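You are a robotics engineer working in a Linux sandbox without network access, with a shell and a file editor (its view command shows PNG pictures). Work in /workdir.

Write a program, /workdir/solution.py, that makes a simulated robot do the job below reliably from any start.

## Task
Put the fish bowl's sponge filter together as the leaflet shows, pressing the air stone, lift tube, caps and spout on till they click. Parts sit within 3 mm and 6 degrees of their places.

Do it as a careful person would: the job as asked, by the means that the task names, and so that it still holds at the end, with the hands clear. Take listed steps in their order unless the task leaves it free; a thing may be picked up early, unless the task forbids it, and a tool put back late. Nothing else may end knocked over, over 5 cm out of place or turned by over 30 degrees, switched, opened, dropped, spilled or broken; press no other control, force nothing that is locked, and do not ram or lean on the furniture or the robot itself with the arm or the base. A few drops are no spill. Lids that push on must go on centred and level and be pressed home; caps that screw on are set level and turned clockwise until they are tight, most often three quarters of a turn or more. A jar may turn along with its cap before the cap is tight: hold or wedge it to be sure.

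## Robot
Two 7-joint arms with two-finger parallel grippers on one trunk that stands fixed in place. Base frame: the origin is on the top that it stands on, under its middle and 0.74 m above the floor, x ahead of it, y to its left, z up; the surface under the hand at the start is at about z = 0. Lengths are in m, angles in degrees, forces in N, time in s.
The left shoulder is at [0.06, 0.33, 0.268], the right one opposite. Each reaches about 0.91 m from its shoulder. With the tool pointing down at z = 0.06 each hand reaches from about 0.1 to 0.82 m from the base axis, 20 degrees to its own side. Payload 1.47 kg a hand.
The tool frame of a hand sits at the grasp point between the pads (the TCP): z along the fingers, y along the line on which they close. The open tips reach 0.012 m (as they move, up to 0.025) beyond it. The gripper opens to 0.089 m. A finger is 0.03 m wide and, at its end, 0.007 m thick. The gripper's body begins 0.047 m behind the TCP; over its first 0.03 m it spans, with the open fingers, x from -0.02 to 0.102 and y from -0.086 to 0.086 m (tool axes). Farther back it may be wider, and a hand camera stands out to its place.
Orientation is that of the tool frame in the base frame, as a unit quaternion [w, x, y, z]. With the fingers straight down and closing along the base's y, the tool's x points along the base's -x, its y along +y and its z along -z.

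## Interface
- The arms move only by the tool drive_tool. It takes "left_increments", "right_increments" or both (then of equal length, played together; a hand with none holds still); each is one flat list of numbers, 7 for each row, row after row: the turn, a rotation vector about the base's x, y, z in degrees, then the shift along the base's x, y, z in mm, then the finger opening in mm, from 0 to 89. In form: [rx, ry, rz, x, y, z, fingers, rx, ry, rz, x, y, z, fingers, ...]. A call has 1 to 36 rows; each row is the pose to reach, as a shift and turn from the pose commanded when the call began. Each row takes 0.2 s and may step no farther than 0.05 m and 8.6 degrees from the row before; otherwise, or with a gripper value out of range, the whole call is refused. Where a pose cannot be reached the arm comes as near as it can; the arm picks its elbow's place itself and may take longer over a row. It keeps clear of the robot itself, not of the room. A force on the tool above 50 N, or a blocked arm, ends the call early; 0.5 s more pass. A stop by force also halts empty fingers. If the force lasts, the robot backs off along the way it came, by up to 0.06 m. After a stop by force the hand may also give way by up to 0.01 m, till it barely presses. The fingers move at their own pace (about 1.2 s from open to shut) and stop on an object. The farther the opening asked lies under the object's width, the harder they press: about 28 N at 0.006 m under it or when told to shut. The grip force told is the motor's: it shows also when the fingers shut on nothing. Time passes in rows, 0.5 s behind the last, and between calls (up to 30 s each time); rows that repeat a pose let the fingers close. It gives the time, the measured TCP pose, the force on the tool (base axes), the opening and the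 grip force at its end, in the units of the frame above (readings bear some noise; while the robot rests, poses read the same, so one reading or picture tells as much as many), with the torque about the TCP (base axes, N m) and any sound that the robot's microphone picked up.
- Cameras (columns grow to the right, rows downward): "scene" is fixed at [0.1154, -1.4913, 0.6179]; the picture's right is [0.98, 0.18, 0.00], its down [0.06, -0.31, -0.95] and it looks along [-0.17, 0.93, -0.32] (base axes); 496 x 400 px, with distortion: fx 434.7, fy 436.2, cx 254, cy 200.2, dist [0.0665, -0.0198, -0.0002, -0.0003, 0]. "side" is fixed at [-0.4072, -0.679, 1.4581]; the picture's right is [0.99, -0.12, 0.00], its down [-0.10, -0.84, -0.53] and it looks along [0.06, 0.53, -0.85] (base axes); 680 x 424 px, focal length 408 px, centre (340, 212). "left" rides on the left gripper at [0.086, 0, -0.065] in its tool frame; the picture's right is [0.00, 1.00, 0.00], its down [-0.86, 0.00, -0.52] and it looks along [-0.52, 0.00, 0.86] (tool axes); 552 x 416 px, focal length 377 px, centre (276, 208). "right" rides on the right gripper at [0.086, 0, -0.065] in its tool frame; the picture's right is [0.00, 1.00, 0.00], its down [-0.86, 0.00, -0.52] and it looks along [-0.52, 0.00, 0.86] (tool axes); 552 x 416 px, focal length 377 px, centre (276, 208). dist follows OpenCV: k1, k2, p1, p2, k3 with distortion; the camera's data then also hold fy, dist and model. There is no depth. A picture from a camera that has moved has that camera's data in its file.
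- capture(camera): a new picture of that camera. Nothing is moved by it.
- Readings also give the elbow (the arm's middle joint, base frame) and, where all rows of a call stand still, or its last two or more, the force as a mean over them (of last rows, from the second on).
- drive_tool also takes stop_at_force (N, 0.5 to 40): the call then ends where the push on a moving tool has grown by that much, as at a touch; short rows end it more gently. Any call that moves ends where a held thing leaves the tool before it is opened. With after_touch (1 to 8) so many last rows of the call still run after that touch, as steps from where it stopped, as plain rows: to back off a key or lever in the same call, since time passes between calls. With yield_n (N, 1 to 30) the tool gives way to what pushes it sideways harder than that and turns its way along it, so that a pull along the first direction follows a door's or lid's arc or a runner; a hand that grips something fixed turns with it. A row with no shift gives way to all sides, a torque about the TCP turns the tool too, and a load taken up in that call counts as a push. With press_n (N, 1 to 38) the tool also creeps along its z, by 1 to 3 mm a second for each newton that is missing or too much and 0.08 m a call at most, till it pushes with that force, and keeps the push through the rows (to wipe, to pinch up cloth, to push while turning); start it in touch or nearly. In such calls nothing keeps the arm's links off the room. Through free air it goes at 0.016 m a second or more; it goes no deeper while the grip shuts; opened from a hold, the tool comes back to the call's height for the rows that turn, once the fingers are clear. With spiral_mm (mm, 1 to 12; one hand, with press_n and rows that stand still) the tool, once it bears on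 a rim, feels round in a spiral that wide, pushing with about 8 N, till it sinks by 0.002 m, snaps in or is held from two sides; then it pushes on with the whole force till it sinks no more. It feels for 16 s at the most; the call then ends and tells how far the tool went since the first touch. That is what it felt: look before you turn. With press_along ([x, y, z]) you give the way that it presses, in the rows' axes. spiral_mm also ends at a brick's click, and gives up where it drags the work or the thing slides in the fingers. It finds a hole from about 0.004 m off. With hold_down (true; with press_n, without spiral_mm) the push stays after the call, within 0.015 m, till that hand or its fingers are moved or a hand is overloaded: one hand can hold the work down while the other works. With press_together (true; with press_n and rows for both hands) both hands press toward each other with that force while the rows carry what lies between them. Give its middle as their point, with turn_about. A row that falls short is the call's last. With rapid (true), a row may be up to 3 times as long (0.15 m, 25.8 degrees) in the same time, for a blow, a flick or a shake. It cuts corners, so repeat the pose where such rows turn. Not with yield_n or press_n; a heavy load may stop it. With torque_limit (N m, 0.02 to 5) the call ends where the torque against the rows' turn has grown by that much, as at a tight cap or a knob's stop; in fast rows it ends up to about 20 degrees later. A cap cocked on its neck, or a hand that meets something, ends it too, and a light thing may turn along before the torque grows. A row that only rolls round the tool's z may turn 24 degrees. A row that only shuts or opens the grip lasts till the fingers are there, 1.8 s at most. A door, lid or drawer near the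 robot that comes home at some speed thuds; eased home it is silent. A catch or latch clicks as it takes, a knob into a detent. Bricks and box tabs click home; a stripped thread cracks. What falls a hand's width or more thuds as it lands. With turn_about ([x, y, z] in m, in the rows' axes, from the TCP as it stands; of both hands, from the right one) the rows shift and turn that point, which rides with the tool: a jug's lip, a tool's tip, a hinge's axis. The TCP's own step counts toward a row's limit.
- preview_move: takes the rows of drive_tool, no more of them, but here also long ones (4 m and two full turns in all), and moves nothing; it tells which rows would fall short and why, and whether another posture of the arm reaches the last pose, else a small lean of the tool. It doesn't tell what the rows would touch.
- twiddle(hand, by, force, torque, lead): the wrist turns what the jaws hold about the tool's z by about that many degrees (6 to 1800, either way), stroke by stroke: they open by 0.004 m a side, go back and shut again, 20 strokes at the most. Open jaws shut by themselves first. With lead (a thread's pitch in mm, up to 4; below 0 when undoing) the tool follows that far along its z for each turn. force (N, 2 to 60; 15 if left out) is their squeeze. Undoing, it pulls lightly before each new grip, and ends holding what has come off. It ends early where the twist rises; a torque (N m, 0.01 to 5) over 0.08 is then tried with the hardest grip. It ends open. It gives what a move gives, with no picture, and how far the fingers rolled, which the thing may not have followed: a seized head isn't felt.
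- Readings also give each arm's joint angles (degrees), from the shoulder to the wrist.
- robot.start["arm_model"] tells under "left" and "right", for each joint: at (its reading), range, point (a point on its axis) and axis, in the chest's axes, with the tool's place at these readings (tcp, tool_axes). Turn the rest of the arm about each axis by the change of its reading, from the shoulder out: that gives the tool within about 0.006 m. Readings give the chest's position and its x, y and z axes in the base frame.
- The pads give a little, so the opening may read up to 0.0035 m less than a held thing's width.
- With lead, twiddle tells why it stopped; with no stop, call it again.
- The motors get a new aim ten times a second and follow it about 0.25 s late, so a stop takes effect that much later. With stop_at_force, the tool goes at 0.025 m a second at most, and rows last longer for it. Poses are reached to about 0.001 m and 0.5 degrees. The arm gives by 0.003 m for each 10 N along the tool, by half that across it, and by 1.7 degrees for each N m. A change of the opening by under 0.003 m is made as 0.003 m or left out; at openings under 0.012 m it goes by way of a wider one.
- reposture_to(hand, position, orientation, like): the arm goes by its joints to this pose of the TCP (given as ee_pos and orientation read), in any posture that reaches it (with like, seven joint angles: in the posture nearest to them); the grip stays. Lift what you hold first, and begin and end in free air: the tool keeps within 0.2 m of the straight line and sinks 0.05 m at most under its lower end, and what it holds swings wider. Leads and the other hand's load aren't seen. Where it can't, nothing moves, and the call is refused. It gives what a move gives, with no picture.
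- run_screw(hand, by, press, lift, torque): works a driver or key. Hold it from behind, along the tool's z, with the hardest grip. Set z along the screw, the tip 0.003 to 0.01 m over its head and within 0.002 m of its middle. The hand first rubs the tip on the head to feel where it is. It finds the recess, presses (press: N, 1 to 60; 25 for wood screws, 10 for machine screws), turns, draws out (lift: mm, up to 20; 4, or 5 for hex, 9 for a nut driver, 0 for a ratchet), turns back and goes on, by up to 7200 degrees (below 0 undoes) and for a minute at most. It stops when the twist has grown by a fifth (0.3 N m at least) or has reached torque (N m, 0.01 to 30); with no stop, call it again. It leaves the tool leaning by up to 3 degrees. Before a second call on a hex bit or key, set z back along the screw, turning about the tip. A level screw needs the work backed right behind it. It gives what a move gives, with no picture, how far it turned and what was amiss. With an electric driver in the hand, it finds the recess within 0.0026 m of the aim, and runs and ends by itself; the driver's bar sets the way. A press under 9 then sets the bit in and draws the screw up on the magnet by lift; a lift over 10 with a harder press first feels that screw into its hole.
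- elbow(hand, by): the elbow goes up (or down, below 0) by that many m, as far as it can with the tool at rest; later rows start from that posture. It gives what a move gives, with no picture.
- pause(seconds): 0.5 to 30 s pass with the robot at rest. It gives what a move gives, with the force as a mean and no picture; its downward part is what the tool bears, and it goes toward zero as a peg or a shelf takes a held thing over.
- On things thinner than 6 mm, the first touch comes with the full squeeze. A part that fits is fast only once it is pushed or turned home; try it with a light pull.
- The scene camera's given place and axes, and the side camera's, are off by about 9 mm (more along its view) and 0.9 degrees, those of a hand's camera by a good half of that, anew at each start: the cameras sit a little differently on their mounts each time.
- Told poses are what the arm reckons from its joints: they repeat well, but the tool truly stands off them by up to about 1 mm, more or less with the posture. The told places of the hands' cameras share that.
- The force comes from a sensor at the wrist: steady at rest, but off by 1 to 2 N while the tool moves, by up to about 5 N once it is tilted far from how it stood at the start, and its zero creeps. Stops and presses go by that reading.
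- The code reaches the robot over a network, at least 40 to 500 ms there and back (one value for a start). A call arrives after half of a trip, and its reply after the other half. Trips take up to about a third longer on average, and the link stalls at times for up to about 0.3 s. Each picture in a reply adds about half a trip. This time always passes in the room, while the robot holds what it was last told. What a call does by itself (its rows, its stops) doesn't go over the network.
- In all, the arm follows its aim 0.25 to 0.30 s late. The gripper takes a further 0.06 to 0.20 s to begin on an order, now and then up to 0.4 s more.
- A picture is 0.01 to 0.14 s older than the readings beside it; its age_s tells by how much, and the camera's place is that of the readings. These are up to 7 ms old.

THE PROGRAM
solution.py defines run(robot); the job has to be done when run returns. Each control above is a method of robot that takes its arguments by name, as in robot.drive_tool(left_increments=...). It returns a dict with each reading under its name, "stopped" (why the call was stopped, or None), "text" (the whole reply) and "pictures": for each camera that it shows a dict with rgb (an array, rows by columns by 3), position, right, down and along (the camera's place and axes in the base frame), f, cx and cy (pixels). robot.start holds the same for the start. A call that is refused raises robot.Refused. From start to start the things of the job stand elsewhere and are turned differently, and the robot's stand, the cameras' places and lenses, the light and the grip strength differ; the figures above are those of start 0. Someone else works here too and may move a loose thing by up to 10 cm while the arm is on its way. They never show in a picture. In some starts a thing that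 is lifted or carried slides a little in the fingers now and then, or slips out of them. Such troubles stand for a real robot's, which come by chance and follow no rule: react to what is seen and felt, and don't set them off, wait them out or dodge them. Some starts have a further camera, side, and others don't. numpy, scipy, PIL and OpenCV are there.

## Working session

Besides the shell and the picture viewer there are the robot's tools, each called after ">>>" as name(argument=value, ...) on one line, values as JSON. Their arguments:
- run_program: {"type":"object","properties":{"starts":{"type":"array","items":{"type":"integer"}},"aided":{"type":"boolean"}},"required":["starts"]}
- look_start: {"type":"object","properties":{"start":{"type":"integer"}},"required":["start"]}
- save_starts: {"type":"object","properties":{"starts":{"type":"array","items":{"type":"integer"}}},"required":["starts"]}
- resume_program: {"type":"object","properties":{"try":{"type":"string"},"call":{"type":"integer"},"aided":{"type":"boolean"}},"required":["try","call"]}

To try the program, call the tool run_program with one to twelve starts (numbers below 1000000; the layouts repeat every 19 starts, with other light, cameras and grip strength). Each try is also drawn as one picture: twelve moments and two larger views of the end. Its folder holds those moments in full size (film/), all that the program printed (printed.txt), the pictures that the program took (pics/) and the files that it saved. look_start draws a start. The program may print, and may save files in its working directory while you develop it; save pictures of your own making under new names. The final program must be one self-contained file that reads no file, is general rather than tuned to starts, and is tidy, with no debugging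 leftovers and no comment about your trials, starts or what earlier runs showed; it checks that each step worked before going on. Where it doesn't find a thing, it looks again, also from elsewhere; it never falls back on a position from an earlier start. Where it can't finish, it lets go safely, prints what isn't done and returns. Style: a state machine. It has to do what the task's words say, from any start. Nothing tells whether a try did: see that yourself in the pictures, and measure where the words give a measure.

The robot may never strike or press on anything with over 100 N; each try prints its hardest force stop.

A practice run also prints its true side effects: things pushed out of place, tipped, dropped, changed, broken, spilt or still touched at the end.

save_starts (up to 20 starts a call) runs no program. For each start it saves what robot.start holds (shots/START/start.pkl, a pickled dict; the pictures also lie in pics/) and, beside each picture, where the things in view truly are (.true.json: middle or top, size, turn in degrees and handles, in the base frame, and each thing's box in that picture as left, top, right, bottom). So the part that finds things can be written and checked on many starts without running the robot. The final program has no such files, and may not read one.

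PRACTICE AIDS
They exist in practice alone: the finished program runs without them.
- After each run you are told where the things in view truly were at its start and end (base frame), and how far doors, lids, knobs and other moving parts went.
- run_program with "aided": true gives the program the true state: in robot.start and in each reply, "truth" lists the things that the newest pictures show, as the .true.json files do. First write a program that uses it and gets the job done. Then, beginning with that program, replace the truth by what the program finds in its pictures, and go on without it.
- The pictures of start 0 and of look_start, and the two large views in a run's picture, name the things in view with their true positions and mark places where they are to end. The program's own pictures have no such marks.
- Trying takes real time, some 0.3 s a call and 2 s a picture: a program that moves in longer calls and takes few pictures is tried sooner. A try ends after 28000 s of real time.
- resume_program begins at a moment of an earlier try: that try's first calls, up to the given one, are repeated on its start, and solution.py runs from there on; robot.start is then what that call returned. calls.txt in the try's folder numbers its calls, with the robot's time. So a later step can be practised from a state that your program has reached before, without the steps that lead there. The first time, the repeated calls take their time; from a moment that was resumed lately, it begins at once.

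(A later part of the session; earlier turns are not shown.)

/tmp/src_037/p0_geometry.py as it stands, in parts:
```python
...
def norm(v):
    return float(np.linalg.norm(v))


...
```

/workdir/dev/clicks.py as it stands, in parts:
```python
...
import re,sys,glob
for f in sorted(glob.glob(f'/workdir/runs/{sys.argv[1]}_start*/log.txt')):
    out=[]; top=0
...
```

```bash
cd /workdir && sed -n '409,640p' runs/038_start121/log.txt | sed 's/, /,/g; s/    / /g' | grep -v -E "overlap|fit (coarse|fine|board|cap)|preview" | cut -c1-190 | head -120
```

```text
INSPECT  [t 748 call 391 pic 64 right] fine sponge
 locate fine sponge [230.6,191.0,19.3] tilt 12 worth 0.81
 truth [([369.0,-131.0,25.0],0,-118.0),([231.0,191.0,20.0],14,26.0)]
PLAN  [t 757 call 397 pic 66 right] fine sponge
 plan right SEAT cost 0.3 g0.0 w45+14 lean 2/10 yaw 179/-89 fall 0 held [1.5,0.0,24.6] cpu 0.3
PICK  [t 757 call 397 pic 66 right] fine sponge
   #402 n14 d[-0.0,0.1,-43.7] {'stop_at_force': 3.0} p [228.5,191.6,45.1] F [-1.5,0.0,0.2] w58.8 g0.0   
   #404 n3 d[0.0,0.0,0.0]  p [228.4,190.7,45.4] F [-2.2,0.6,3.3] w35.1 g5.7   
ALIGN  [t 774 call 406 pic 67 right] fine sponge
   #408 n17 d[152.6,-26.9,108.4]  p [320.8,173.7,165.6] F [-2.0,0.4,0.1] w32.7 g0.1   stopped in row 10 (right hand): the held thing left the tool; the commanded pose is now the measured one
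  TROUBLE the right arm was stopped on its way
 target [380.8,160.6,65.5] held mid [322.0,172.3,140.5]
 truth [([369.0,-131.0,25.0],0,-118.0),([231.0,191.0,20.0],14,26.0)]
RECOVER  [t 777 call 408 pic 67 right] fine sponge
  TROUBLE the fine sponge is no longer between the fingers
RECOVER  [t 777 call 409 pic 68 right] fine sponge
SURVEY  [t 777 call 409 pic 68 right] fine sponge
   reposture
SORT_OUT  [t 792 call 421 pic 71 right] fine sponge
 fit foot 7 v [68,69,70] sup 0.79 d [-0.5,-0.1,0.0] r [0.0,-0.0,-0.0]
 loose [('fine s',[0.3,0.18]),('fine s',[0.37,-0.13]),('spout',[0.22,-0.1]),('cap',[0.3,0.11]),('cap',[0.47,0.35])]
CHOOSE  [t 792 call 421 pic 71 right] fine sponge
INSPECT  [t 792 call 421 pic 71 right] fine sponge
 locate fine sponge [301.5,178.4,23.0] tilt 1 worth 0.89
 truth [([369.0,-131.0,25.0],0,-118.0),([302.0,179.0,25.0],0,58.0)]
PLAN  [t 802 call 427 pic 73 right] fine sponge
 plan right SEAT cost 0.1 g0.0 w45+14 lean 0/0 yaw 0/-104 fall 0 held [0.0,-0.0,24.8] cpu 0.2
PICK  [t 802 call 427 pic 73 right] fine sponge
   #433 n14 d[0.2,-0.3,-44.0] {'stop_at_force': 3.0} p [302.3,179.0,48.5] F [-1.1,-0.1,0.2] w59.1 g0.0   
   #434 n3 d[0.0,0.0,0.0]  p [302.4,179.1,49.0] F [-0.9,-1.0,2.4] w35.1 g5.7   
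ALIGN  [t 820 call 436 pic 74 right] fine sponge
 fit foot 7 v [74] sup 0.79 d [-0.3,-1.6,-0.9] r [-0.0,-0.0,-0.0]
 fit strainer tube 1 v [74] sup 1.00 d [0.0,0.1,-0.0] r [-0.2,0.1,-0.0]
 target [380.2,159.1,64.6] held mid [380.0,159.8,172.0]
 truth [([369.0,-131.0,25.0],0,-118.0),([380.0,161.0,173.0],1,-47.0)]
THREAD  [t 824 call 439 pic 75 right] fine sponge
   #440 n12 d[-0.0,-2.1,-47.9] {'stop_at_force': 5} p [380.6,158.1,149.7] F [-1.6,0.0,0.1] w35.1 g5.5 tip [380.9,158.9,108.5]  
   #441 n2 d[-0.7,0.3,-0.9]  p [379.3,158.8,148.7] F [-1.4,-0.1,-0.2] w35.1 g5.2 tip [379.6,159.6,107.5]  
   #442 n2 d[0.6,-0.4,0.1]  p [379.5,157.7,148.7] F [-1.2,-0.1,0.1] w35.1 g5.7 tip [379.8,158.5,107.5]  
   #443 n2 d[0.4,0.7,0.1]  p [380.3,159.2,148.8] F [-1.1,0.0,0.1] w35.1 g5.8 tip [380.6,160.0,107.6]  
   #444 n9 d[0.0,0.0,-9.0] {'stop_at_force': 4.5} p [380.8,159.1,145.0] F [-1.2,-0.1,0.3] w43.5 g26.4 tip [381.1,159.9,103.8]  stopped in row 8 (right hand): FORCE tool got
   #445 n8 d[0.0,0.0,-7.2] {'stop_at_force': 6} p [380.8,159.0,137.7] F [-1.5,0.1,0.4] w44.7 g28.2 tip [381.1,159.8,96.5]  
PRESS  [t 836 call 445 pic 75 right] fine sponge
   #446 n14 d[0.0,0.0,-34.9] {'stop_at_force': 5} p [380.5,158.9,104.6] F [-2.1,-1.2,3.8] w44.7 g27.6 tip [380.8,159.7,63.4]  
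   #447 n2 d[0.3,0.4,1.5]  p [380.6,159.0,104.6] F [-2.1,-1.1,2.8] w44.7 g27.9 tip [380.9,159.8,63.4]  
   #448 n2 d[0.2,0.2,1.1]  p [381.3,159.2,105.6] F [-1.8,-0.3,0.4] w44.7 g27.8 tip [381.6,160.0,64.4]  
   #449 n3 d[0.0,0.0,0.0]  p [381.3,159.3,105.6] F [-1.8,-0.4,0.5] w54.0 g0.1 tip [381.6,160.1,64.4]  
   #450 n8 d[0.0,-0.0,44.0]  p [381.1,159.9,149.1] F [-1.2,0.0,0.2] w54.0 g0.0   
CHECK  [t 846 call 450 pic 75 right] fine sponge
 fit foot 7 v [75] sup 0.72 d [0.5,0.1,0.6] r [-0.0,0.0,-0.2]
 fit foot 7 v [75] sup 0.72 d [0.5,0.1,0.6] r [-0.0,0.0,-0.2]
 fit foot 7 v [75] sup 0.71 d [0.5,0.1,0.6] r [-0.0,0.0,-0.2]
 truth [([369.0,-131.0,25.0],0,-118.0),([381.0,160.0,82.0],0,-47.0)]
CHOOSE  [t 846 call 451 pic 76 right] fine sponge
INSPECT  [t 846 call 451 pic 76 right] fine sponge
 locate fine sponge [368.6,-131.1,23.1] tilt 1 worth 0.90
 truth [([369.0,-131.0,25.0],0,-118.0),([381.0,160.0,82.0],0,-47.0)]
PLAN  [t 856 call 457 pic 78 right] fine sponge
 plan right SEAT cost 0.3 g0.0 w45+14 lean 0/0 yaw -15/-105 fall 0 held [0.0,-0.0,24.8] cpu 0.6
PICK  [t 856 call 457 pic 78 right] fine sponge
   #465 n14 d[-0.5,0.2,-43.7] {'stop_at_force': 3.0} p [369.5,-130.2,49.3] F [-1.6,0.0,0.2] w58.8 g0.0   
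   #468 n3 d[0.0,0.0,0.0]  p [369.9,-131.1,49.4] F [-1.4,-0.4,2.2] w34.8 g5.1   
ALIGN  [t 880 call 470 pic 79 right] fine sponge
 fit foot 8 v [79] sup 0.77 d [-0.0,0.8,0.3] r [-0.0,0.0,-0.3]
 fit strainer tube 1 v [79] sup 1.00 d [-0.0,0.1,-0.1] r [-0.3,0.1,0.0]
 fit foot 8 v [80] sup 0.79 d [-0.2,-0.0,0.0] r [-0.0,0.0,-0.0]
 fit strainer tube 1 v [80] sup 1.00 d [-0.0,0.0,-0.0] r [-0.1,0.0,-0.0]
 target [380.7,91.8,65.5] held mid [380.8,91.7,172.0]
 truth [([381.0,92.0,173.0],3,151.0),([381.0,160.0,82.0],0,-47.0)]
THREAD  [t 886 call 475 pic 81 right] fine sponge
   #476 n12 d[-0.3,0.2,-46.9] {'stop_at_force': 5} p [380.1,89.8,155.6] F [-0.9,-0.1,0.4] w34.8 g4.7 tip [380.8,91.8,110.1]  
   #477 n2 d[-0.1,0.1,-1.5]  p [380.0,90.7,153.7] F [-1.4,-0.3,0.4] w34.8 g4.8 tip [380.7,92.7,108.2]  
   #478 n2 d[-0.0,-0.8,0.4]  p [380.2,89.9,154.7] F [-1.4,-0.2,0.6] w34.8 g4.7 tip [380.9,91.9,109.2]  
   #479 n10 d[0.0,0.0,-9.6] {'stop_at_force': 4.5} p [380.1,89.9,149.2] F [-1.2,-0.3,0.3] w42.3 g23.2 tip [380.8,91.9,103.7]  stopped in row 9 (right hand): FORCE tool got
   #480 n7 d[0.0,0.0,-6.1] {'stop_at_force': 6} p [379.8,89.4,142.9] F [-1.3,-0.3,0.4] w43.5 g27.2 tip [380.5,91.4,97.4]  
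PRESS  [t 897 call 480 pic 81 right] fine sponge
   #481 n14 d[0.0,0.0,-34.8] {'stop_at_force': 5} p [380.4,89.3,122.9] F [-1.4,-0.3,0.1] w43.5 g26.8 tip [381.1,91.3,77.4]  stopped in row 7 (right hand): FORCE tool got
   #482 n9 d[0.0,0.0,-14.8] {'stop_at_force': 10} p [379.9,89.4,109.3] F [-1.1,-1.0,1.8] w43.5 g27.6 tip [380.6,91.2,63.7]  
   #483 n3 d[0.0,0.0,0.0]  p [379.9,89.4,109.0] F [-1.2,-0.4,0.0] w53.7 g0.1 tip [380.6,91.2,63.4]  
   #484 n8 d[-0.3,0.1,44.0]  p [379.9,89.5,152.5] F [-1.5,-0.2,0.6] w53.7 g0.0   
CHECK  [t 906 call 484 pic 81 right] fine sponge
 fit foot 8 v [81] sup 0.77 d [0.3,-0.3,0.1] r [0.0,0.0,0.0]
 truth [([381.0,92.0,82.0],0,151.0),([381.0,160.0,82.0],0,-47.0)]
CHOOSE  [t 906 call 485 pic 82 right] fine sponge
INSPECT  [t 906 call 485 pic 82 right] cap
 locate cap [300.1,106.9,15.2] tilt 1 worth 0.81
 hollow None
 hollow 0.0
 truth [([300.0,107.0,16.0],0,86.0),([474.0,351.0,14.0],44,-153.0)]
PLAN  [t 914 call 491 pic 84 right] cap
 plan right SEAT cost 0.8 g0.5 w27+14 lean 0/0 yaw -30/-105 fall 0 held [0.0,0.0,20.2] cpu 0.5
PICK  [t 914 call 491 pic 84 right] cap
   #498 n14 d[-0.6,-0.0,-41.4] {'stop_at_force': 3.0} p [300.7,107.4,35.9] F [-1.6,-0.8,0.4] w40.5 g0.0   
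   #502 n3 d[0.0,0.0,0.0]  p [300.6,106.5,35.9] F [-1.5,-1.2,3.2] w26.7 g21.5   
ALIGN  [t 936 call 504 pic 85 right] cap
   #506 n16 d[80.3,51.6,88.3]  p [335.5,129.2,171.0] F [-1.4,-0.7,0.4] w20.1 g0.0  thud heard: thud stopped in row 8 (right hand): the held thing left the tool; the commanded pose is now the
  TROUBLE the right arm was stopped on its way
 target [380.9,159.4,97.6] held mid [335.2,129.9,150.4]
 truth [([300.0,107.0,16.0],0,86.0),([474.0,351.0,14.0],44,-153.0)]
RECOVER  [t 938 call 506 pic 85 right] cap
  TROUBLE the cap is no longer between the fingers
RECOVER  [t 938 call 507 pic 86 right] cap
SURVEY  [t 938 call 507 pic 86 right] cap
   reposture
SORT_OUT  [t 954 call 519 pic 89 right] cap
 fit foot 9 v [86,87,88] sup 0.90 d [0.1,1.6,-0.8] r [-0.0,-0.0,0.2]
 loose [('spout',[0.22,-0.1]),('cap',[0.47,0.35]),('cap',[0.32,0.13])]
CHOOSE  [t 954 call 519 pic 89 right] cap
INSPECT  [t 954 call 519 pic 89 right] cap
 locate cap [317.2,127.1,15.9] tilt 12 worth 0.62
 hollow None
 hollow 0.01
 truth [([318.0,127.0,16.0],0,61.0),([475.0,351.0,14.0],43,-154.0)]
PLAN  [t 965 call 525 pic 91 right] cap
 plan right SEAT cost 1.4 g1.0 w27+14 lean 12/0 yaw 22/-105 fall 0 held [-0.0,-0.0,21.4] cpu 0.6
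PICK  [t 965 call 525 pic 91 right] cap
   #530 n21 d[2.7,-7.8,-44.7] {'stop_at_force': 3.0} p [312.8,129.1,38.2] F [-1.0,-1.5,1.6] w39.9 g0.1   stopped in row 21 (right hand): FORCE tool got
   #534 n3 d[0.0,0.0,0.0]  p [313.3,129.9,39.0] F [-1.5,-0.8,1.3] w27.6 g21.8   
ALIGN  [t 986 call 536 pic 92 right] cap
 fit foot 9 v [92] sup 0.80 d [-0.2,-1.5,0.6] r [-0.0,0.0,0.0]
```

```bash
cd /workdir && n=$(grep -n "^ALIGN  \[t 986" runs/038_start121/log.txt | cut -d: -f1); sed -n "$n,$((n+130))p" runs/038_start121/log.txt | sed 's/, /,/g; s/    / /g; s/; the commanded.*//; s/stopped in row/stop/; s/{.stop_at_force.: /f/' | grep -v -E "overlap|fit (coarse|fine|board)|preview" | cut -c1-150 | head -110
```

```text
ALIGN  [t 986 call 536 pic 92 right] cap
 fit cap 1 v [92] sup 0.42 d [0.7,0.0,0.1] r [-0.0,1.0,0.0]
 fit cap 1 v [92] sup 0.38 d [0.7,-0.0,0.2] r [-0.0,1.0,0.0]
 fit cap 1 v [92] sup 0.42 d [-1.7,0.4,3.5] r [-0.3,5.8,0.0]
 fit cap 1 v [92] sup 0.42 d [2.6,0.5,3.5] r [0.2,-1.5,0.0]
 fit cap 1 v [92] sup 0.39 d [-1.4,0.6,2.2] r [0.1,-9.6,-0.0]
 fit cap 1 v [92] sup 0.43 d [-0.0,0.6,5.1] r [-0.0,-4.3,-0.0]
 fit cap 1 v [92] sup 0.40 d [-1.0,-0.0,-1.3] r [-0.1,10.7,0.1]
 fit foot 9 v [92] sup 0.80 d [-0.2,-1.5,0.6] r [-0.0,0.0,0.0]
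 fit strainer tube 1 v [92] sup 1.00 d [-0.0,0.1,-0.1] r [-0.3,-0.0,0.0]
 target [380.7,159.8,97.4] held mid [380.9,161.4,144.4]
 truth [([381.0,160.0,142.0],11,-66.0),([475.0,351.0,14.0],43,-155.0)]
THREAD  [t 991 call 539 pic 93 right] cap
   #540 n8 d[0.1,-1.3,-28.5] f5} p [381.0,158.8,137.0] F [-1.5,-1.0,1.3] w27.6 g21.6 tip [381.1,159.2,109.0]  
   #541 n2 d[-0.4,0.7,-0.6]  p [380.6,160.1,137.0] F [-1.3,-1.0,0.6] w27.6 g21.6 tip [380.7,160.5,109.0]  
   #542 n2 d[0.0,-0.6,-0.6]  p [380.3,160.0,135.8] F [-1.6,-0.9,0.7] w27.6 g21.7 tip [380.4,160.4,107.8]  
   #543 n2 d[0.3,-0.5,0.6]  p [381.0,158.8,136.8] F [-1.5,-0.7,0.7] w27.6 g21.3 tip [381.1,159.2,108.8]  
   #544 n10 d[0.0,0.0,-9.4] f6} p [380.5,159.6,131.4] F [-1.7,-0.8,2.6] w27.6 g21.7 tip [380.6,160.0,103.4]  stop 10 (right hand): FORCE tool got
   #545 n4 d[0.0,0.0,3.0]  p [380.7,158.3,133.8] F [-1.3,-1.2,1.0] w27.6 g21.8 tip [380.8,158.7,106.8]  
   #546 n2 d[0.2,0.5,1.6]  p [381.0,159.8,135.6] F [-1.6,-0.7,0.7] w27.6 g21.7 tip [381.1,160.2,108.6]  
   #547 n2 d[-0.1,-1.0,-0.2]  p [381.2,158.7,135.1] F [-1.7,-0.8,0.4] w27.6 g20.9 tip [381.3,159.1,108.1]  
   #548 n9 d[0.0,0.0,-8.7] f6} p [381.0,159.0,131.5] F [-2.2,-0.5,2.4] w27.6 g21.0 tip [381.1,159.4,104.5]  stop 9 (right hand): FORCE tool got
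   #549 n4 d[0.0,0.0,3.0]  p [380.9,158.0,133.6] F [-2.1,-0.9,0.6] w27.6 g21.1 tip [381.0,158.4,106.6]  
   #550 n2 d[0.2,2.4,1.8]  p [381.5,161.0,135.9] F [-1.8,-1.1,0.4] w27.6 g21.4 tip [381.6,161.4,108.9]  
   #551 n2 d[-0.4,-0.6,-0.5]  p [380.2,160.3,135.8] F [-1.5,-0.9,0.5] w27.6 g21.3 tip [380.3,160.7,108.8]  
   #552 n2 d[0.9,0.1,-0.4]  p [381.2,160.6,134.6] F [-1.9,-1.0,0.4] w27.6 g21.5 tip [381.3,161.0,107.6]  
   #553 n9 d[0.0,0.0,-8.2] f6} p [381.0,160.8,131.5] F [-1.9,-0.8,1.8] w27.3 g21.3 tip [381.1,161.2,104.5]  stop 9 (right hand): FORCE tool got
   #554 n4 d[0.0,0.0,3.0]  p [381.9,160.6,134.4] F [-1.8,-1.1,0.2] w27.3 g21.9 tip [382.0,161.0,107.4]  
   #555 n2 d[-1.9,-2.0,1.0]  p [379.7,158.0,135.0] F [-1.7,-0.6,0.4] w27.3 g21.7 tip [379.8,158.4,108.0]  
   #556 n2 d[0.3,0.6,0.4]  p [379.8,158.1,135.0] F [-1.5,-0.9,0.4] w27.3 g21.5 tip [379.9,158.5,108.0]  
   #557 n2 d[0.2,0.5,0.4]  p [380.2,159.6,136.0] F [-1.3,-0.5,0.7] w27.3 g21.8 tip [380.3,160.0,109.0]  
   #558 n10 d[0.0,0.0,-9.6] f6} p [380.1,160.1,131.3] F [-1.8,-0.5,1.5] w27.3 g21.2 tip [380.2,160.5,104.3]  stop 10 (right hand): FORCE tool got
   #559 n4 d[0.0,0.0,3.0]  p [380.1,159.2,134.1] F [-1.5,-0.6,0.5] w27.3 g21.3 tip [380.2,159.6,107.2]  
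   #560 n2 d[-0.1,-0.6,1.2]  p [380.0,159.2,135.0] F [-1.6,-0.7,0.9] w27.3 g21.5 tip [380.1,159.6,108.1]  
   #561 n2 d[0.0,-0.6,0.3]  p [380.2,158.2,135.8] F [-1.7,-0.5,0.9] w27.3 g21.5 tip [380.3,158.6,108.9]  
   #562 n2 d[-0.2,0.4,-0.5]  p [380.2,158.2,134.6] F [-1.6,-0.6,0.5] w27.3 g21.4 tip [380.3,158.6,107.7]  
   #563 n9 d[0.0,0.0,-8.3] f6} p [380.1,159.5,130.5] F [-2.0,-1.2,5.7] w27.3 g21.3 tip [380.2,159.9,103.6]  
   #564 n4 d[0.0,0.0,3.0]  p [380.1,158.5,131.2] F [-1.7,-0.9,3.2] w27.3 g21.3 tip [380.2,158.9,105.1]  
   #565 n2 d[0.0,-0.2,3.3]  p [380.0,158.4,132.8] F [-1.7,-0.7,0.4] w27.3 g21.4 tip [380.1,158.8,106.7]  
   #566 n2 d[0.1,-0.0,1.7]  p [379.9,158.5,134.9] F [-1.6,-0.5,0.5] w27.3 g21.1 tip [380.0,158.9,108.8]  
   #567 n10 d[0.0,0.0,-9.4] f6} p [380.1,158.7,131.1] F [-1.9,-0.7,2.1] w27.3 g21.7 tip [380.2,159.1,105.0]  stop 10 (right hand): FORCE tool got
   #568 n4 d[0.0,0.0,3.0]  p [380.0,158.3,133.5] F [-1.8,-0.8,0.3] w27.3 g21.4 tip [380.1,158.7,107.4]  
   #569 n2 d[1.6,1.6,1.0]  p [381.5,160.0,134.4] F [-1.7,-0.6,0.9] w27.3 g21.3 tip [381.6,160.4,108.3]  
   #570 n9 d[0.0,0.0,-8.9] f6} p [381.4,160.4,131.3] F [-1.6,-0.7,1.8] w27.3 g21.6 tip [381.5,160.8,105.2]  stop 9 (right hand): FORCE tool got
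   #571 n4 d[0.0,0.0,3.0]  p [381.0,159.8,134.3] F [-1.9,-0.6,0.5] w27.3 g21.8 tip [381.1,160.2,108.2]  
   #572 n2 d[0.9,-0.4,0.2]  p [382.3,159.3,134.1] F [-2.2,-0.5,0.4] w27.3 g21.5 tip [382.4,159.7,108.0]  
   #573 n2 d[-0.4,0.1,0.4]  p [382.3,159.4,134.2] F [-2.0,-0.6,0.5] w27.3 g21.6 tip [382.4,159.8,108.1]  
   #574 n2 d[-0.4,-0.0,0.3]  p [381.9,160.3,135.2] F [-2.0,-0.4,0.6] w27.3 g20.9 tip [382.0,160.7,109.1]  
   #575 n10 d[0.0,0.0,-9.7] f6} p [381.5,160.4,131.1] F [-1.8,-0.8,2.1] w27.3 g21.0 tip [381.6,160.8,105.0]  stop 9 (right hand): FORCE tool got
   #576 n4 d[0.0,0.0,3.0]  p [381.5,159.2,134.0] F [-1.9,-0.6,0.8] w27.3 g21.7 tip [381.6,159.6,107.9]  
   #577 n2 d[-0.6,-1.2,0.5]  p [380.2,158.6,134.6] F [-1.8,-0.7,0.8] w27.3 g21.6 tip [380.3,159.0,108.5]  
   #578 n2 d[0.7,-0.6,-0.1]  p [381.8,158.2,134.5] F [-1.8,-0.6,1.0] w27.3 g21.1 tip [381.9,158.6,108.4]  
   #579 n2 d[-0.9,-0.2,0.0]  p [380.8,157.8,134.5] F [-1.7,-0.5,0.5] w27.3 g21.6 tip [380.9,158.2,108.4]  
   #580 n9 d[0.0,0.0,-9.0] f6} p [381.0,158.0,131.1] F [-1.6,-0.3,2.5] w27.3 g21.1 tip [381.1,158.4,105.0]  stop 9 (right hand): FORCE tool got
   #581 n4 d[0.0,0.0,3.0]  p [380.7,157.4,133.9] F [-1.7,-0.7,0.6] w27.3 g21.4 tip [380.8,157.8,107.8]  
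   #582 n2 d[1.1,1.8,0.6]  p [382.2,159.4,134.9] F [-2.3,-0.7,0.4] w27.3 g21.3 tip [382.3,159.8,108.8]  
   #583 n2 d[-0.4,-0.2,-0.4]  p [381.3,159.0,133.6] F [-1.5,-0.5,0.4] w27.3 g21.4 tip [381.4,159.4,107.5]  
   #584 n2 d[0.5,0.2,0.9]  p [382.0,159.3,134.6] F [-1.6,-0.4,0.7] w27.3 g20.6 tip [382.1,159.7,108.5]  
   #585 n10 d[0.0,0.0,-9.1] f6} p [381.6,160.3,131.5] F [-1.9,-0.7,1.8] w27.3 g20.9 tip [381.7,160.7,105.4]  stop 10 (right hand): FORCE tool got
   #586 n4 d[0.0,0.0,3.0]  p [381.7,159.1,133.4] F [-2.1,-0.4,0.8] w27.3 g21.3 tip [381.8,159.5,107.3]  
   #587 n2 d[0.3,0.0,1.1]  p [382.5,159.6,135.4] F [-1.8,-0.6,0.7] w27.3 g21.4 tip [382.6,160.0,109.3]  
   #588 n2 d[-0.5,-0.5,-0.9]  p [381.4,158.9,134.2] F [-1.9,-0.7,0.3] w27.3 g21.3 tip [381.5,159.3,108.1]  
   #589 n2 d[0.6,0.2,0.3]  p [382.4,159.4,134.1] F [-2.0,-0.6,0.5] w27.3 g21.1 tip [382.5,159.8,108.0]  
   #590 n9 d[0.0,0.0,-8.6] f6} p [382.0,160.1,131.4] F [-2.0,-0.7,1.8] w27.3 g20.9 tip [382.1,160.5,105.3]  stop 9 (right hand): FORCE tool got
   #591 n4 d[0.0,0.0,3.0]  p [382.1,158.6,133.9] F [-1.7,-0.7,0.8] w27.3 g21.0 tip [382.2,159.0,107.8]  
   #592 n9 d[0.0,0.0,-8.4] f6} p [382.2,159.9,131.3] F [-2.2,-0.5,3.0] w27.3 g20.8 tip [382.3,160.3,105.2]  stop 9 (right hand): FORCE tool got
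   #593 n4 d[0.0,0.0,3.0]  p [382.0,159.1,133.3] F [-1.5,-0.5,0.5] w27.3 g21.3 tip [382.1,159.5,107.2]  
   #594 n5 d[0.0,0.0,8.2]  p [382.4,159.4,142.0] F [-2.0,-0.7,1.0] w27.3 g21.6 tip [382.5,159.8,115.9]  
  TROUBLE the cap does not go on
RECOVER  [t 1081 call 594 pic 93 right] cap
 fit cap 1 v [93] sup 0.32 d [1.2,0.4,-0.0] r [-0.1,0.5,-0.0]
 fit cap 1 v [93] sup 0.38 d [1.5,-0.0,0.1] r [-0.2,1.2,-0.0]
 fit cap 1 v [93] sup 0.40 d [-1.9,0.6,4.3] r [0.1,7.8,-0.0]
 fit cap 1 v [93] sup 0.69 d [-0.5,0.5,5.5] r [0.1,-20.2,0.1]
 fit cap 1 v [93] sup 0.35 d [1.1,0.2,1.3] r [-0.1,-8.2,0.0]
 fit cap 1 v [93] sup 0.56 d [-1.4,0.5,5.7] r [0.1,-5.3,0.1]
 fit cap 1 v [93] sup 0.40 d [0.6,-0.0,-1.1] r [-0.0,8.8,0.0]
 fit foot 9 v [94] sup 0.61 d [0.7,-0.8,-0.7] r [-0.0,0.0,-0.1]
 fit foot 9 v [94] sup 0.60 d [0.7,-0.8,-0.7] r [-0.0,0.0,-0.1]
 fit foot 9 v [94] sup 0.36 d [0.8,-6.8,-2.6] r [0.0,0.0,0.1]
 fit foot 9 v [94] sup 0.38 d [0.4,0.4,1.0] r [-0.0,-0.0,-0.9]
 fit foot 9 v [94] sup 0.36 d [0.2,0.2,0.7] r [-0.0,0.0,0.7]
 fit foot 9 v [94] sup 0.36 d [0.0,0.5,0.9] r [0.0,0.0,0.0]
 fit foot 9 v [94] sup 0.43 d [0.0,0.8,0.9] r [0.0,0.0,0.1]
ALIGN  [t 1081 call 596 pic 95 right] cap
 fit cap 1 v [95] sup 0.46 d [0.6,-0.0,0.2] r [-0.0,0.1,-0.0]
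 fit cap 1 v [95] sup 0.46 d [0.6,-0.0,0.2] r [-0.0,0.1,-0.0]
 fit cap 1 v [95] sup 0.56 d [0.9,0.0,0.5] r [-0.0,6.5,0.0]
 fit cap 1 v [95] sup 0.51 d [2.9,0.2,-1.4] r [0.1,0.2,0.2]
 fit cap 1 v [95] sup 0.44 d [-2.3,0.0,1.6] r [0.0,-15.0,0.0]
 fit cap 1 v [95] sup 0.48 d [-6.0,0.1,3.4] r [-0.0,-4.1,0.2]
 fit cap 1 v [95] sup 0.70 d [-5.2,-0.0,1.5] r [-0.4,-1.6,0.0]
 fit foot 9 v [95] sup 0.66 d [0.5,1.2,-0.9] r [0.0,-0.0,0.0]
 fit foot 9 v [95] sup 0.68 d [0.5,1.2,-0.9] r [0.0,-0.0,0.0]
 fit foot 9 v [95] sup 0.68 d [0.5,1.2,-0.9] r [0.0,-0.0,0.0]
 fit foot 9 v [95] sup 0.27 d [-0.7,-0.0,-0.1] r [-0.0,-0.0,-0.1]
 fit foot 9 v [95] sup 0.26 d [0.5,-0.8,-1.8] r [-0.0,0.0,1.4]
 fit foot 9 v [95] sup 0.36 d [-0.6,-1.4,1.4] r [-0.0,-0.0,1.2]
 fit foot 9 v [95] sup 0.40 d [0.1,2.5,0.4] r [0.0,0.0,-0.0]
 fit strainer tube 1 v [95] sup 0.00 d [0.0,0.0,0.0] r [0.0,0.0,0.0]
  TROUBLE the cap is far out of line with its seat
 target [382.0,159.9,95.7] held mid [381.0,159.0,143.9]
 truth [([381.0,159.0,145.0],44,169.0),([475.0,351.0,14.0],41,-158.0)]
RECOVER  [t 1089 call 599 pic 96 right] cap
 fit cap 1 v [96] sup 0.71 d [-0.0,-0.0,0.0] r [-0.4,-0.1,0.0]
 fit cap 1 v [96] sup 0.70 d [-0.0,-0.1,0.0] r [-0.4,-0.1,0.0]
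 fit cap 1 v [96] sup 0.68 d [-0.2,-0.1,0.2] r [-0.4,-0.3,0.0]
 fit foot 9 v [97] sup 0.66 d [0.0,0.1,0.1] r [0.0,-0.0,-0.0]
 fit foot 9 v [97] sup 0.67 d [-0.0,0.0,-0.1] r [0.0,-0.0,-0.0]
 fit foot 9 v [97] sup 0.67 d [-0.0,0.1,0.1] r [0.0,-0.0,-0.0]
```

```bash
cd /workdir && n=$(grep -n "^RECOVER  \[t 1089" runs/038_start121/log.txt | cut -d: -f1); sed -n "$n,\$p" runs/038_start121/log.txt | sed 's/, /,/g; s/    / /g; s/; the commanded.*//; s/stopped in row/stop/; s/{.stop_at_force.: /f/' | grep -E "^[A-Z]|TROUBLE|truth|target|locate|plan " | cut -c1-130 | head -64
```

```text
RECOVER  [t 1089 call 599 pic 96 right] cap
ALIGN  [t 1089 call 601 pic 98 right] cap
 target [381.9,158.7,97.4] held mid [382.3,160.3,143.3]
 truth [([382.0,161.0,144.0],6,-33.0),([475.0,351.0,14.0],41,-158.0)]
THREAD  [t 1100 call 605 pic 99 right] cap
  TROUBLE the cap does not go on
RECOVER  [t 1105 call 607 pic 99 right] cap
ALIGN  [t 1105 call 609 pic 101 right] cap
 target [382.0,159.5,97.2] held mid [381.9,159.1,144.8]
 truth [([382.0,160.0,146.0],5,-32.0),([475.0,352.0,14.0],41,-159.0)]
THREAD  [t 1109 call 612 pic 102 right] cap
  TROUBLE the cap does not go on
RECOVER  [t 1114 call 614 pic 102 right] cap
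SET_DOWN  [t 1114 call 615 pic 103 right] cap
 truth [([340.0,-91.0,76.0],4,-77.0),([475.0,352.0,14.0],41,-159.0)]
INSPECT  [t 1133 call 624 pic 104 right] cap
 locate cap [340.5,-90.9,15.3] tilt 1 worth 0.83
 truth [([341.0,-91.0,16.0],0,-76.0),([475.0,352.0,13.0],41,-159.0)]
PLAN  [t 1140 call 630 pic 106 right] cap
 plan right SEAT cost 0.9 g0.1 w27+14 lean 0/0 yaw 90/-105 fall 0 held [0.0,0.0,20.2] cpu 1.1
PICK  [t 1140 call 630 pic 106 right] cap
ALIGN  [t 1155 call 637 pic 107 right] cap
  TROUBLE the filter is not where it was
 target [381.6,159.0,97.2] held mid [382.0,158.4,145.1]
 truth [([383.0,159.0,146.0],0,89.0),([475.0,352.0,13.0],41,-159.0)]
RECOVER  [t 1162 call 641 pic 108 right] cap
ALIGN  [t 1162 call 643 pic 110 right] cap
 target [381.5,159.0,96.8] held mid [381.1,158.5,144.7]
 truth [([382.0,159.0,146.0],2,75.0),([475.0,352.0,13.0],41,-159.0)]
THREAD  [t 1168 call 646 pic 111 right] cap
  TROUBLE the cap does not go on
RECOVER  [t 1174 call 648 pic 111 right] cap
ALIGN  [t 1174 call 650 pic 113 right] cap
 target [381.7,158.5,97.1] held mid [382.0,158.6,144.7]
 truth [([383.0,160.0,145.0],1,74.0),([475.0,352.0,13.0],40,-160.0)]
THREAD  [t 1178 call 653 pic 114 right] cap
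  TROUBLE the cap does not go on
RECOVER  [t 1183 call 655 pic 114 right] cap
ALIGN  [t 1183 call 657 pic 116 right] cap
 target [381.2,158.8,96.9] held mid [381.0,159.4,144.7]
 truth [([382.0,160.0,146.0],1,75.0),([475.0,352.0,13.0],40,-161.0)]
THREAD  [t 1187 call 660 pic 117 right] cap
  TROUBLE the cap does not go on
RECOVER  [t 1192 call 662 pic 117 right] cap
SET_DOWN  [t 1192 call 663 pic 118 right] cap
 truth [([342.0,290.0,76.0],1,59.0),([475.0,352.0,13.0],40,-161.0)]
INSPECT  [t 1209 call 671 pic 119 right] cap
 locate cap [341.1,290.8,15.4] tilt 1 worth 0.89
 truth [([341.0,291.0,16.0],0,59.0),([475.0,352.0,13.0],40,-161.0)]
PLAN  [t 1223 call 678 pic 121 right] cap
 plan right SEAT cost 0.3 g0.1 w27+14 lean 0/0 yaw -120/-120 fall 0 held [0.0,0.0,20.2] cpu 0.3
PICK  [t 1223 call 678 pic 121 right] cap
ALIGN  [t 1244 call 689 pic 122 right] cap
 target [381.6,158.3,97.0] held mid [381.8,158.6,143.1]
 truth [([382.0,159.0,143.0],1,60.0),([475.0,352.0,13.0],40,-161.0)]
THREAD  [t 1247 call 692 pic 123 right] cap
  TROUBLE the cap does not go on
RECOVER  [t 1252 call 694 pic 123 right] cap
SET_DOWN  [t 1252 call 696 pic 125 right] cap
 truth [([419.0,292.0,76.0],39,0.0),([475.0,352.0,13.0],40,-161.0)]
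INSPECT  [t 1268 call 702 pic 126 right] cap
 locate cap [425.8,294.1,15.4] tilt 1 worth 0.87
 truth [([426.0,294.0,16.0],0,4.0),([475.0,352.0,13.0],40,-161.0)]
PLAN  [t 1275 call 708 pic 128 right] cap
```

```bash
cd /workdir && ls runs/038_start121/ov | sed -n '88,104p' | tr '\n' ' '; cat dev/mont.py | head -20; ls runs/038_start121/states | tr '\n' ' ' | cut -c1-1500
```

```text
087.jpg 088.jpg 089.jpg 090.jpg 091.jpg 092.jpg 093.jpg 094.jpg 095.jpg 096.jpg 097.jpg 098.jpg 099.jpg 100.jpg 101.jpg 102.jpg 103.jpg import sys
from PIL import Image, ImageDraw
# mont.py out cols scale files...
out=sys.argv[1]; cols=int(sys.argv[2]); sc=float(sys.argv[3]); fs=sys.argv[4:]
ims=[Image.open(f).convert('RGB') for f in fs]
ims=[i.resize((int(i.size[0]*sc),int(i.size[1]*sc)),Image.LANCZOS) for i in ims]
W=max(i.size[0] for i in ims);H=max(i.size[1] for i in ims)
M=Image.new('RGB',(W*cols,H*((len(ims)+cols-1)//cols)))
for k,i in enumerate(ims):
    ImageDraw.Draw(i).text((3,3),'/'.join(fs[k].split('/')[-3:]).replace('/pics',''),fill=(255,255,0))
    M.paste(i,((k%cols)*W,(k//cols)*H))
M.save(out)
0000_survey.pk 0015_calibrate.pk 0043_inspect.pk 0043_sort_out.pk 0053_make_room.pk 0065_survey.pk 0074_inspect.pk 0074_sort_out.pk 0090_pick.pk 0106_set_down.pk 0115_recover.pk 0116_recover.pk 0116_survey.pk 0125_inspect.pk 0125_sort_out.pk 0138_pick.pk 0150_align.pk 0153_thread.pk 0158_press.pk 0171_check.pk 0172_inspect.pk 0178_pick.pk 0189_align.pk 0193_thread.pk 0196_press.pk 0217_check.pk 0218_push.pk 0242_check.pk 0243_inspect.pk 0249_pick.pk 0258_align.pk 0261_thread.pk 0266_press.pk 0269_check.pk 0270_inspect.pk 0277_pick.pk 0291_align.pk 0294_thread.pk 0299_press.pk 0302_check.pk 0303_inspect.pk 0312_pick.pk 0320_align.pk 0323_thread.pk 0331_press.pk 0334_check.pk 0335_inspect.pk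 0343_recover.pk 0343_survey.pk 0352_inspect.pk 0352_sort_out.pk 0359_pick.pk 0373_align.pk 0378_thread.pk 0386_press.pk 0390_check.pk 0391_inspect.pk 0397_pick.pk 0406_align.pk 0408_recover.pk 0409_recover.pk 0409_survey.pk 0421_inspect.pk 0421_sort_out.pk 0427_pick.pk 0436_align.pk 0439_thread.pk 0445_press.pk 0450_check.pk 0451_inspect.pk 0457_pick.pk 0470_align.pk 0475_thread.pk 0480_press.pk 0484_check.pk 0485_inspect.pk 0491_pick.pk 0504_align.pk 0506_recover.pk 0507_recover.pk 0507_survey.pk 0519_inspect.pk 0519_sort_out.pk 0525_pick.pk 0536_align.pk 0539_thread.pk 0594_recover.pk 0596_align.pk 0599_recover.pk 0601_align.pk 0605_thread.pk 0607_recover.pk 0609_align.pk 0612_thread.pk 0614_recover.pk 0615_set_down.pk 0624_inspect.pk 0630_pick.pk 0637_align.pk 0641_recover.pk 0643_align.
```

```bash
cd /workdir && r=runs/038_start121/ov; python3 dev/mont.py /tmp/m.png 3 0.9 $r/089.jpg $r/092.jpg $r/093.jpg $r/095.jpg $r/098.jpg $r/101.jpg && python3 -c "
from PIL import Image; print(Image.open('/tmp/m.png').size)"; n=$(grep -n "^ALIGN  \[t 1089" runs/038_start121/log.txt | cut -d: -f1); sed -n "$n,$((n+26))p" runs/038_start121/log.txt | sed 's/, /,/g; s/    / /g; s/; the commanded.*//; s/stopped in row/stop/; s/{.stop_at_force.: /f/' | cut -c1-140 | grep -v "fit cap"
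```

```text
(1488, 748)
ALIGN  [t 1089 call 601 pic 98 right] cap
 fit foot 9 v [98] sup 0.53 d [-0.5,-1.2,1.5] r [0.0,0.0,-0.0]
 fit foot 9 v [98] sup 0.54 d [-0.5,-1.2,1.6] r [0.0,0.0,-0.0]
 fit foot 9 v [98] sup 0.25 d [2.1,-7.7,1.9] r [0.0,-0.0,-18.7]
 fit foot 9 v [98] sup 0.32 d [0.0,0.1,0.0] r [-0.0,-0.0,-0.0]
 fit foot 9 v [98] sup 0.32 d [0.4,-0.0,-0.3] r [-0.0,0.0,-0.4]
 fit foot 9 v [98] sup 0.43 d [0.1,0.9,1.2] r [0.0,0.0,0.0]
 fit foot 9 v [98] sup 0.35 d [-0.1,-1.9,-1.4] r [-0.0,-0.0,0.1]
 fit strainer tube 1 v [98] sup 0.33 d [0.1,-0.0,0.0] r [0.1,0.3,0.0]
 target [381.9,158.7,97.4] held mid [382.3,160.3,143.3]
 truth [([382.0,161.0,144.0],6,-33.0),([475.0,351.0,14.0],41,-158.0)]
THREAD  [t 1100 call 605 pic 99 right] cap
   #606 n7 d[0.1,-1.9,-27.4] f5} p [381.2,161.5,154.1] F [-1.5,-0.6,1.4] w26.7 g17.2 tip [381.8,159.1,122.6]  stop 6 (right hand): FORCE too
   #607 n5 d[0.0,0.0,9.0]  p [381.0,161.5,163.6] F [-1.4,-0.7,0.6] w26.7 g16.9 tip [381.6,159.1,115.9]  
  TROUBLE the cap does not go on
RECOVER  [t 1105 call 607 pic 99 right] cap
 fit foot 9 v [100] sup 0.51 d [-0.1,-0.0,0.3] r [-0.0,0.0,-0.0]
 fit foot 9 v [100] sup 0.52 d [-0.0,-0.0,0.3] r [-0.0,0.0,-0.0]
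 fit foot 9 v [100] sup 0.31 d [2.3,-5.7,2.2] r [0.0,-0.0,-18.8]
 fit foot 9 v [100] sup 0.37 d [1.3,0.4,1.0] r [-0.0,-0.0,0.1]
 fit foot 9 v [100] sup 0.31 d [-0.3,-0.5,-1.5] r [0.0,0.0,-0.5]
```

View /tmp/m.png

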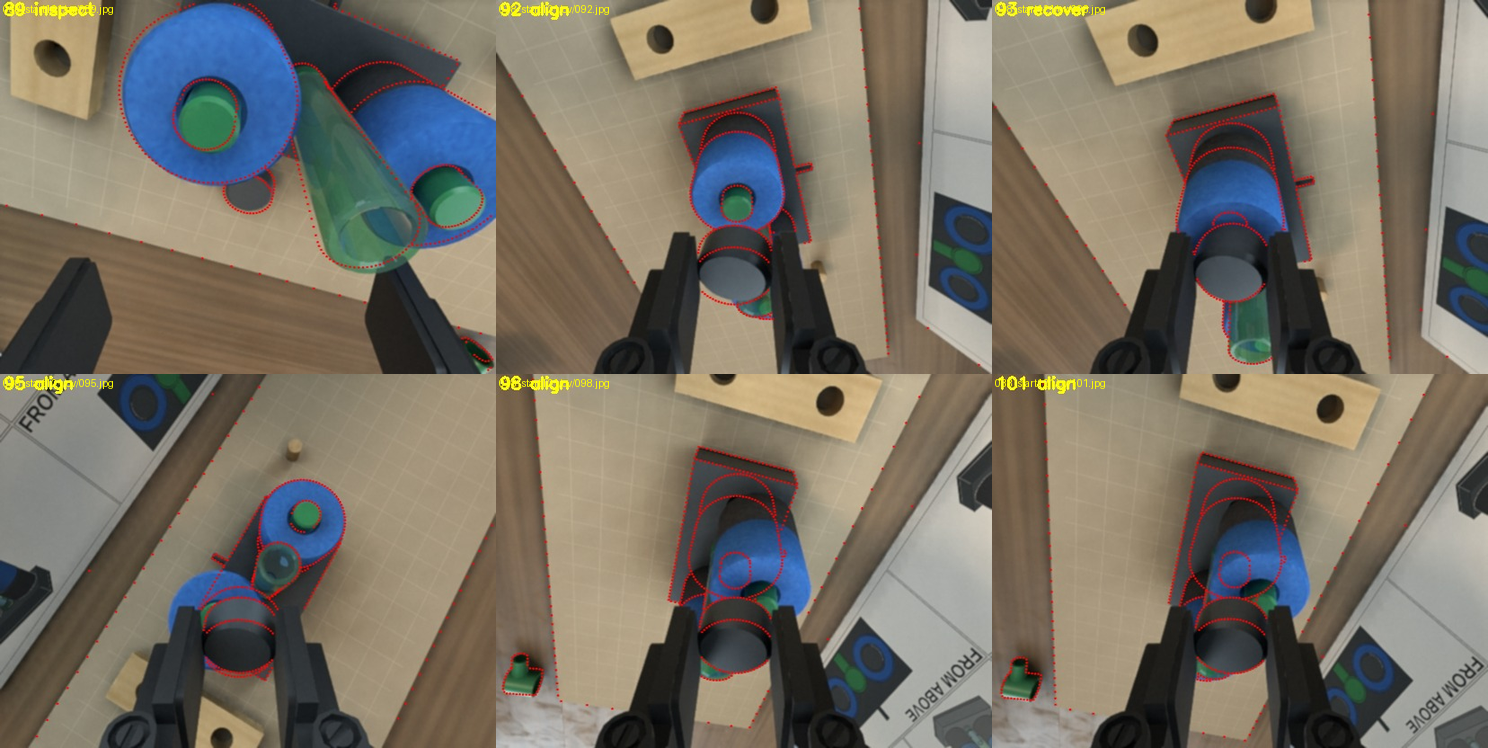

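```bash
cd /workdir && grep -l "was blocked" runs/03[3-8]*/log.txt | tr '\n' ' '; echo; grep -h "was blocked" runs/03[3-8]*/log.txt | sed 's/, /,/g; s/    / /g' | cut -c1-190 | head; echo; grep -n "was blocked" -B3 runs/038_start121/log.txt | sed 's/, /,/g; s/    / /g' | cut -c1-420 | tail -3; cat dev/hooks.py | cut -c1-220 | sed -n 1,60p
```

```text
runs/038_start121/log.txt 
   #343 n36 d[106.2,1124.5,-188.7]  p [237.5,283.1,161.4] F [-1.7,0.5,-0.7] w87.6 g0.1   stopped in row 36 (left hand): the arm was blocked (arm near the other arm); the commanded pose is no

333-   preview (row 35: the arm would meet the other arm; short by 0.018 m and 0.0 degrees; no clear posture reaches the last pose from here; it does with 
334-   preview (row 1: the arm would meet the robot's body; short by 0.657 m and 0.0 degrees; no clear posture reaches the last pose from here; it does wit
335:   #343 n36 d[106.2,1124.5,-188.7]  p [237.5,283.1,161.4] F [-1.7,0.5,-0.7] w87.6 g0.1   stopped in row 36 (left hand): the arm was blocked (arm near the other arm); the commanded pose is now the measured one


# ================= DEV HOOKS
import os, time, pickle, traceback
_LOG=None; _VIEWS=[]; _N=[0]; _JOB=[None]; _DEPTH=[0]; _TRUTH={}
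def dbg(*a):
    print(*a,file=_LOG,flush=True)
def _r(v,k=1): return np.round(np.asarray(v,float),k).tolist()
_look=Hand.look
def look(self):
    v=_look(self); v.number=_N[0]; pickle.dump(dict(n=v.number,hand=self.name,width=self.width,ee=self.reading('ee_pos'),quat=self.reading('orientation'),truth=_TRUTH.get('now'),calls=_CALLS[0],state=_JOB[0].state),open(
Hand.look=look
_call=Rig.call; _CALLS=[0]
DROPS=[]; _RNG=[None]
def call(self,control,**a):
    job=_JOB[0]; h=job.hand; key=h.name+'_increments'; dropped=False
    name=h.load.kind.name.split()[0] if h.load else ''
    if control=='drive_tool' and job.state in('pick','align','set_down') and name in DROPS and len(a)==1 and len(a.get(key,[]))>7*3 and _RNG[0].uniform()<.6:
        DROPS.remove(name); rows=np.reshape(a[key],(-1,7)); k=int(_RNG[0].uniform(*((.7,1) if job.state=='pick' else (.1,.8)))*len(rows))
        rows=np.vstack([rows[:k+1]]+[rows[k:k+1]]*9); rows[k:k+7,6]+=14 if name not in('coarse','fine') else 22; rows[:,6]=np.minimum(rows[:,6],89); a={key:rows.ravel().tolist()}; dropped=True
    o=_call(self,control,**a); _CALLS[0]+=1
    if dropped: o=dict(o,stopped='practice drop'); dbg('      PRACTICE DROP at',_r(h.pose.p/MM,0))
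    if control=='capture' and o.get('truth'): _TRUTH['now']=o['truth']
    if control=='drive_tool':
        h=job.hand; opts={k:v for k,v in a.items() if 'increments' not in k}
        extra=[l for l in o['text'].split('\n') if l and not l.startswith(('time','left_','right_','chest','left j','right j','truth','stops so far'))]
        if job.state in ('thread','press','true_up','push','twist') or extra or opts or (job.state=='pick' and len(a[h.name+'_increments'])==21):
            rows=a[h.name+'_increments']
            dbg('      #%d n%d d%s'%(_CALLS[0],len(rows)//7,_r(rows[-4:-1])),opts or '','p',_r(h.pose.p/MM),'F',_r(h.force),'w%.1f g%.1f'%(h.width/MM,h.reading('grasp_force')),('tip '+str(_r(h.pose@h.load.pose.p/MM))) if
    if control=='preview_move' and 'fall short' in o['text']: dbg('      preview',o['text'][o['text'].find('('):][:140])
    if control=='reposture_to': dbg('      reposture')
    return o
Rig.call=call
_fit=fit
def fit(things,views,*a,**k):
    p0=things[0].pose; m0=things[0].middle; s=_fit(things,views,*a,**k); fr=k.get('frame',np.eye(3))
    if not _DEPTH[0]: dbg('    fit',things[0].kind.name,len(things),'v',[v.number for v in views],'sup %.2f'%s,'d',_r(fr.T@(things[0].middle-m0)/MM),'r',_r(fr.T@turn_vector(things[0].pose.R@p0.R.T)))
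    return s
_locate=locate
def locate(*a,**k):
    _DEPTH[0]+=1
    try: t,w=_locate(*a,**k)
    finally: _DEPTH[0]-=1
    if _JOB[0].state=='inspect': dbg('    locate',t.kind.name,_r(t.middle/MM),'tilt %.0f worth %.2f'%(t.tilt,w))
    return t,w
_hollow=hollowness
def hollowness(*a):
    h=_hollow(*a); dbg('    hollow',h and round(h,2)); return h
_overlap=Patch.overlap
def overlap(self,t):
    o=_overlap(self,t)
    if not _DEPTH[0]: dbg('      overlap %s %.2f'%(t.kind.name,o))
    return o
Patch.overlap=overlap
def _draw(job,state):
    for v in _VIEWS:
        im=np.clip(v.image*(v.hand.tint if v.hand.tint is not None else 1),0,255).astype(np.uint8)[...,::-1].copy(); b=job.bench
        things=[t for t in b.loose+b.assembly+[b.board]+b.leaflets[:1] if t is not None]
        if job.part is not None and job.part not in things: things.append(job.part)
        things+=v.carried
```

```bash
cd /workdir && cat > dev/tilts.py <<'E'
# tilts.py RUNGLOB : fitted tilt at INSPECT against the true one; first in-hand support at ALIGN
import sys,re,glob,ast,collections,numpy as np
rows=[];sup=collections.defaultdict(list)
for f in sorted(glob.glob(f'/workdir/runs/{sys.argv[1]}_start*/log.txt')):
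    L=open(f).read().split('\n'); st=None
    for i,l in enumerate(L):
        m=re.match(r'([A-Z_]+)  \[t \d+ call (\d+)',l)
        if m: st,call=m[1],int(m[2]); loc=None; fits=[]
        m=re.match(r'\s+locate (.*?) (\[.*?\]) tilt (\d+) worth ([\d.]+)',l)
        if m and st=='INSPECT': loc=(m[1],ast.literal_eval(m[2]),int(m[3]),float(m[4]))
        m=re.match(r'\s+truth (.*)',l)
        if m and st=='INSPECT' and loc:
            T=ast.literal_eval(m[1])
            if T:
                t=min(T,key=lambda t:np.linalg.norm(np.subtract(t[0],loc[1])))
                a,b=min(loc[2],180-loc[2]),min(t[1],180-t[1])
                if np.linalg.norm(np.subtract(t[0],loc[1]))<8: rows.append((f.split('/')[-2],call,loc,t,abs(a-b)))
print(len(rows))
for r in rows:
    if r[4]>5: print(r)
E
python3 dev/tilts.py '03[3-8]' | sed 's/, /,/g' | head -40
```

```text
552
('033_start63',127,('air stone',[142.7,-301.1,3.9],84,0.79),([145.0,-302.0,5.0],90,163.0),6)
('033_start63',178,('air stone',[143.0,-301.6,4.3],84,0.79),([145.0,-302.0,5.0],90,163.0),6)
('033_start63',225,('air stone',[142.8,-301.5,4.3],84,0.79),([145.0,-302.0,5.0],90,163.0),6)
('033_start63',250,('air stone',[143.1,-302.2,4.9],108,0.75),([145.0,-302.0,5.0],90,163.0),18)
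('033_start63',377,('air stone',[143.4,-301.9,5.5],109,0.73),([145.0,-302.0,5.0],90,163.0),19)
('033_start63',400,('air stone',[142.9,-301.6,4.0],84,0.8),([145.0,-302.0,5.0],90,163.0),6)
('035_start70',348,('cap',[243.1,110.4,15.6],12,0.72),([243.0,110.0,16.0],0,163.0),12)
('035_start71',430,('cap',[269.4,50.5,16.2],12,0.7),([269.0,50.0,16.0],0,37.0),12)
('035_start77',400,('cap',[310.5,47.2,15.9],12,0.68),([311.0,47.0,16.0],0,78.0),12)
('036_start85',680,('cap',[259.1,228.4,16.2],12,0.66),([259.0,228.0,16.0],0,180.0),12)
('036_start87',825,('cap',[303.8,185.7,15.6],6,0.49),([304.0,185.0,16.0],0,-35.0),6)
('038_start112',322,('cap',[310.5,260.3,15.1],6,0.81),([310.0,260.0,16.0],0,-80.0),6)
('038_start117',399,('cap',[131.0,18.0,5.6],15,0.73),([130.0,18.0,7.0],0,-55.0),15)
('038_start121',519,('cap',[317.2,127.1,15.9],12,0.62),([318.0,127.0,16.0],0,61.0),12)
```

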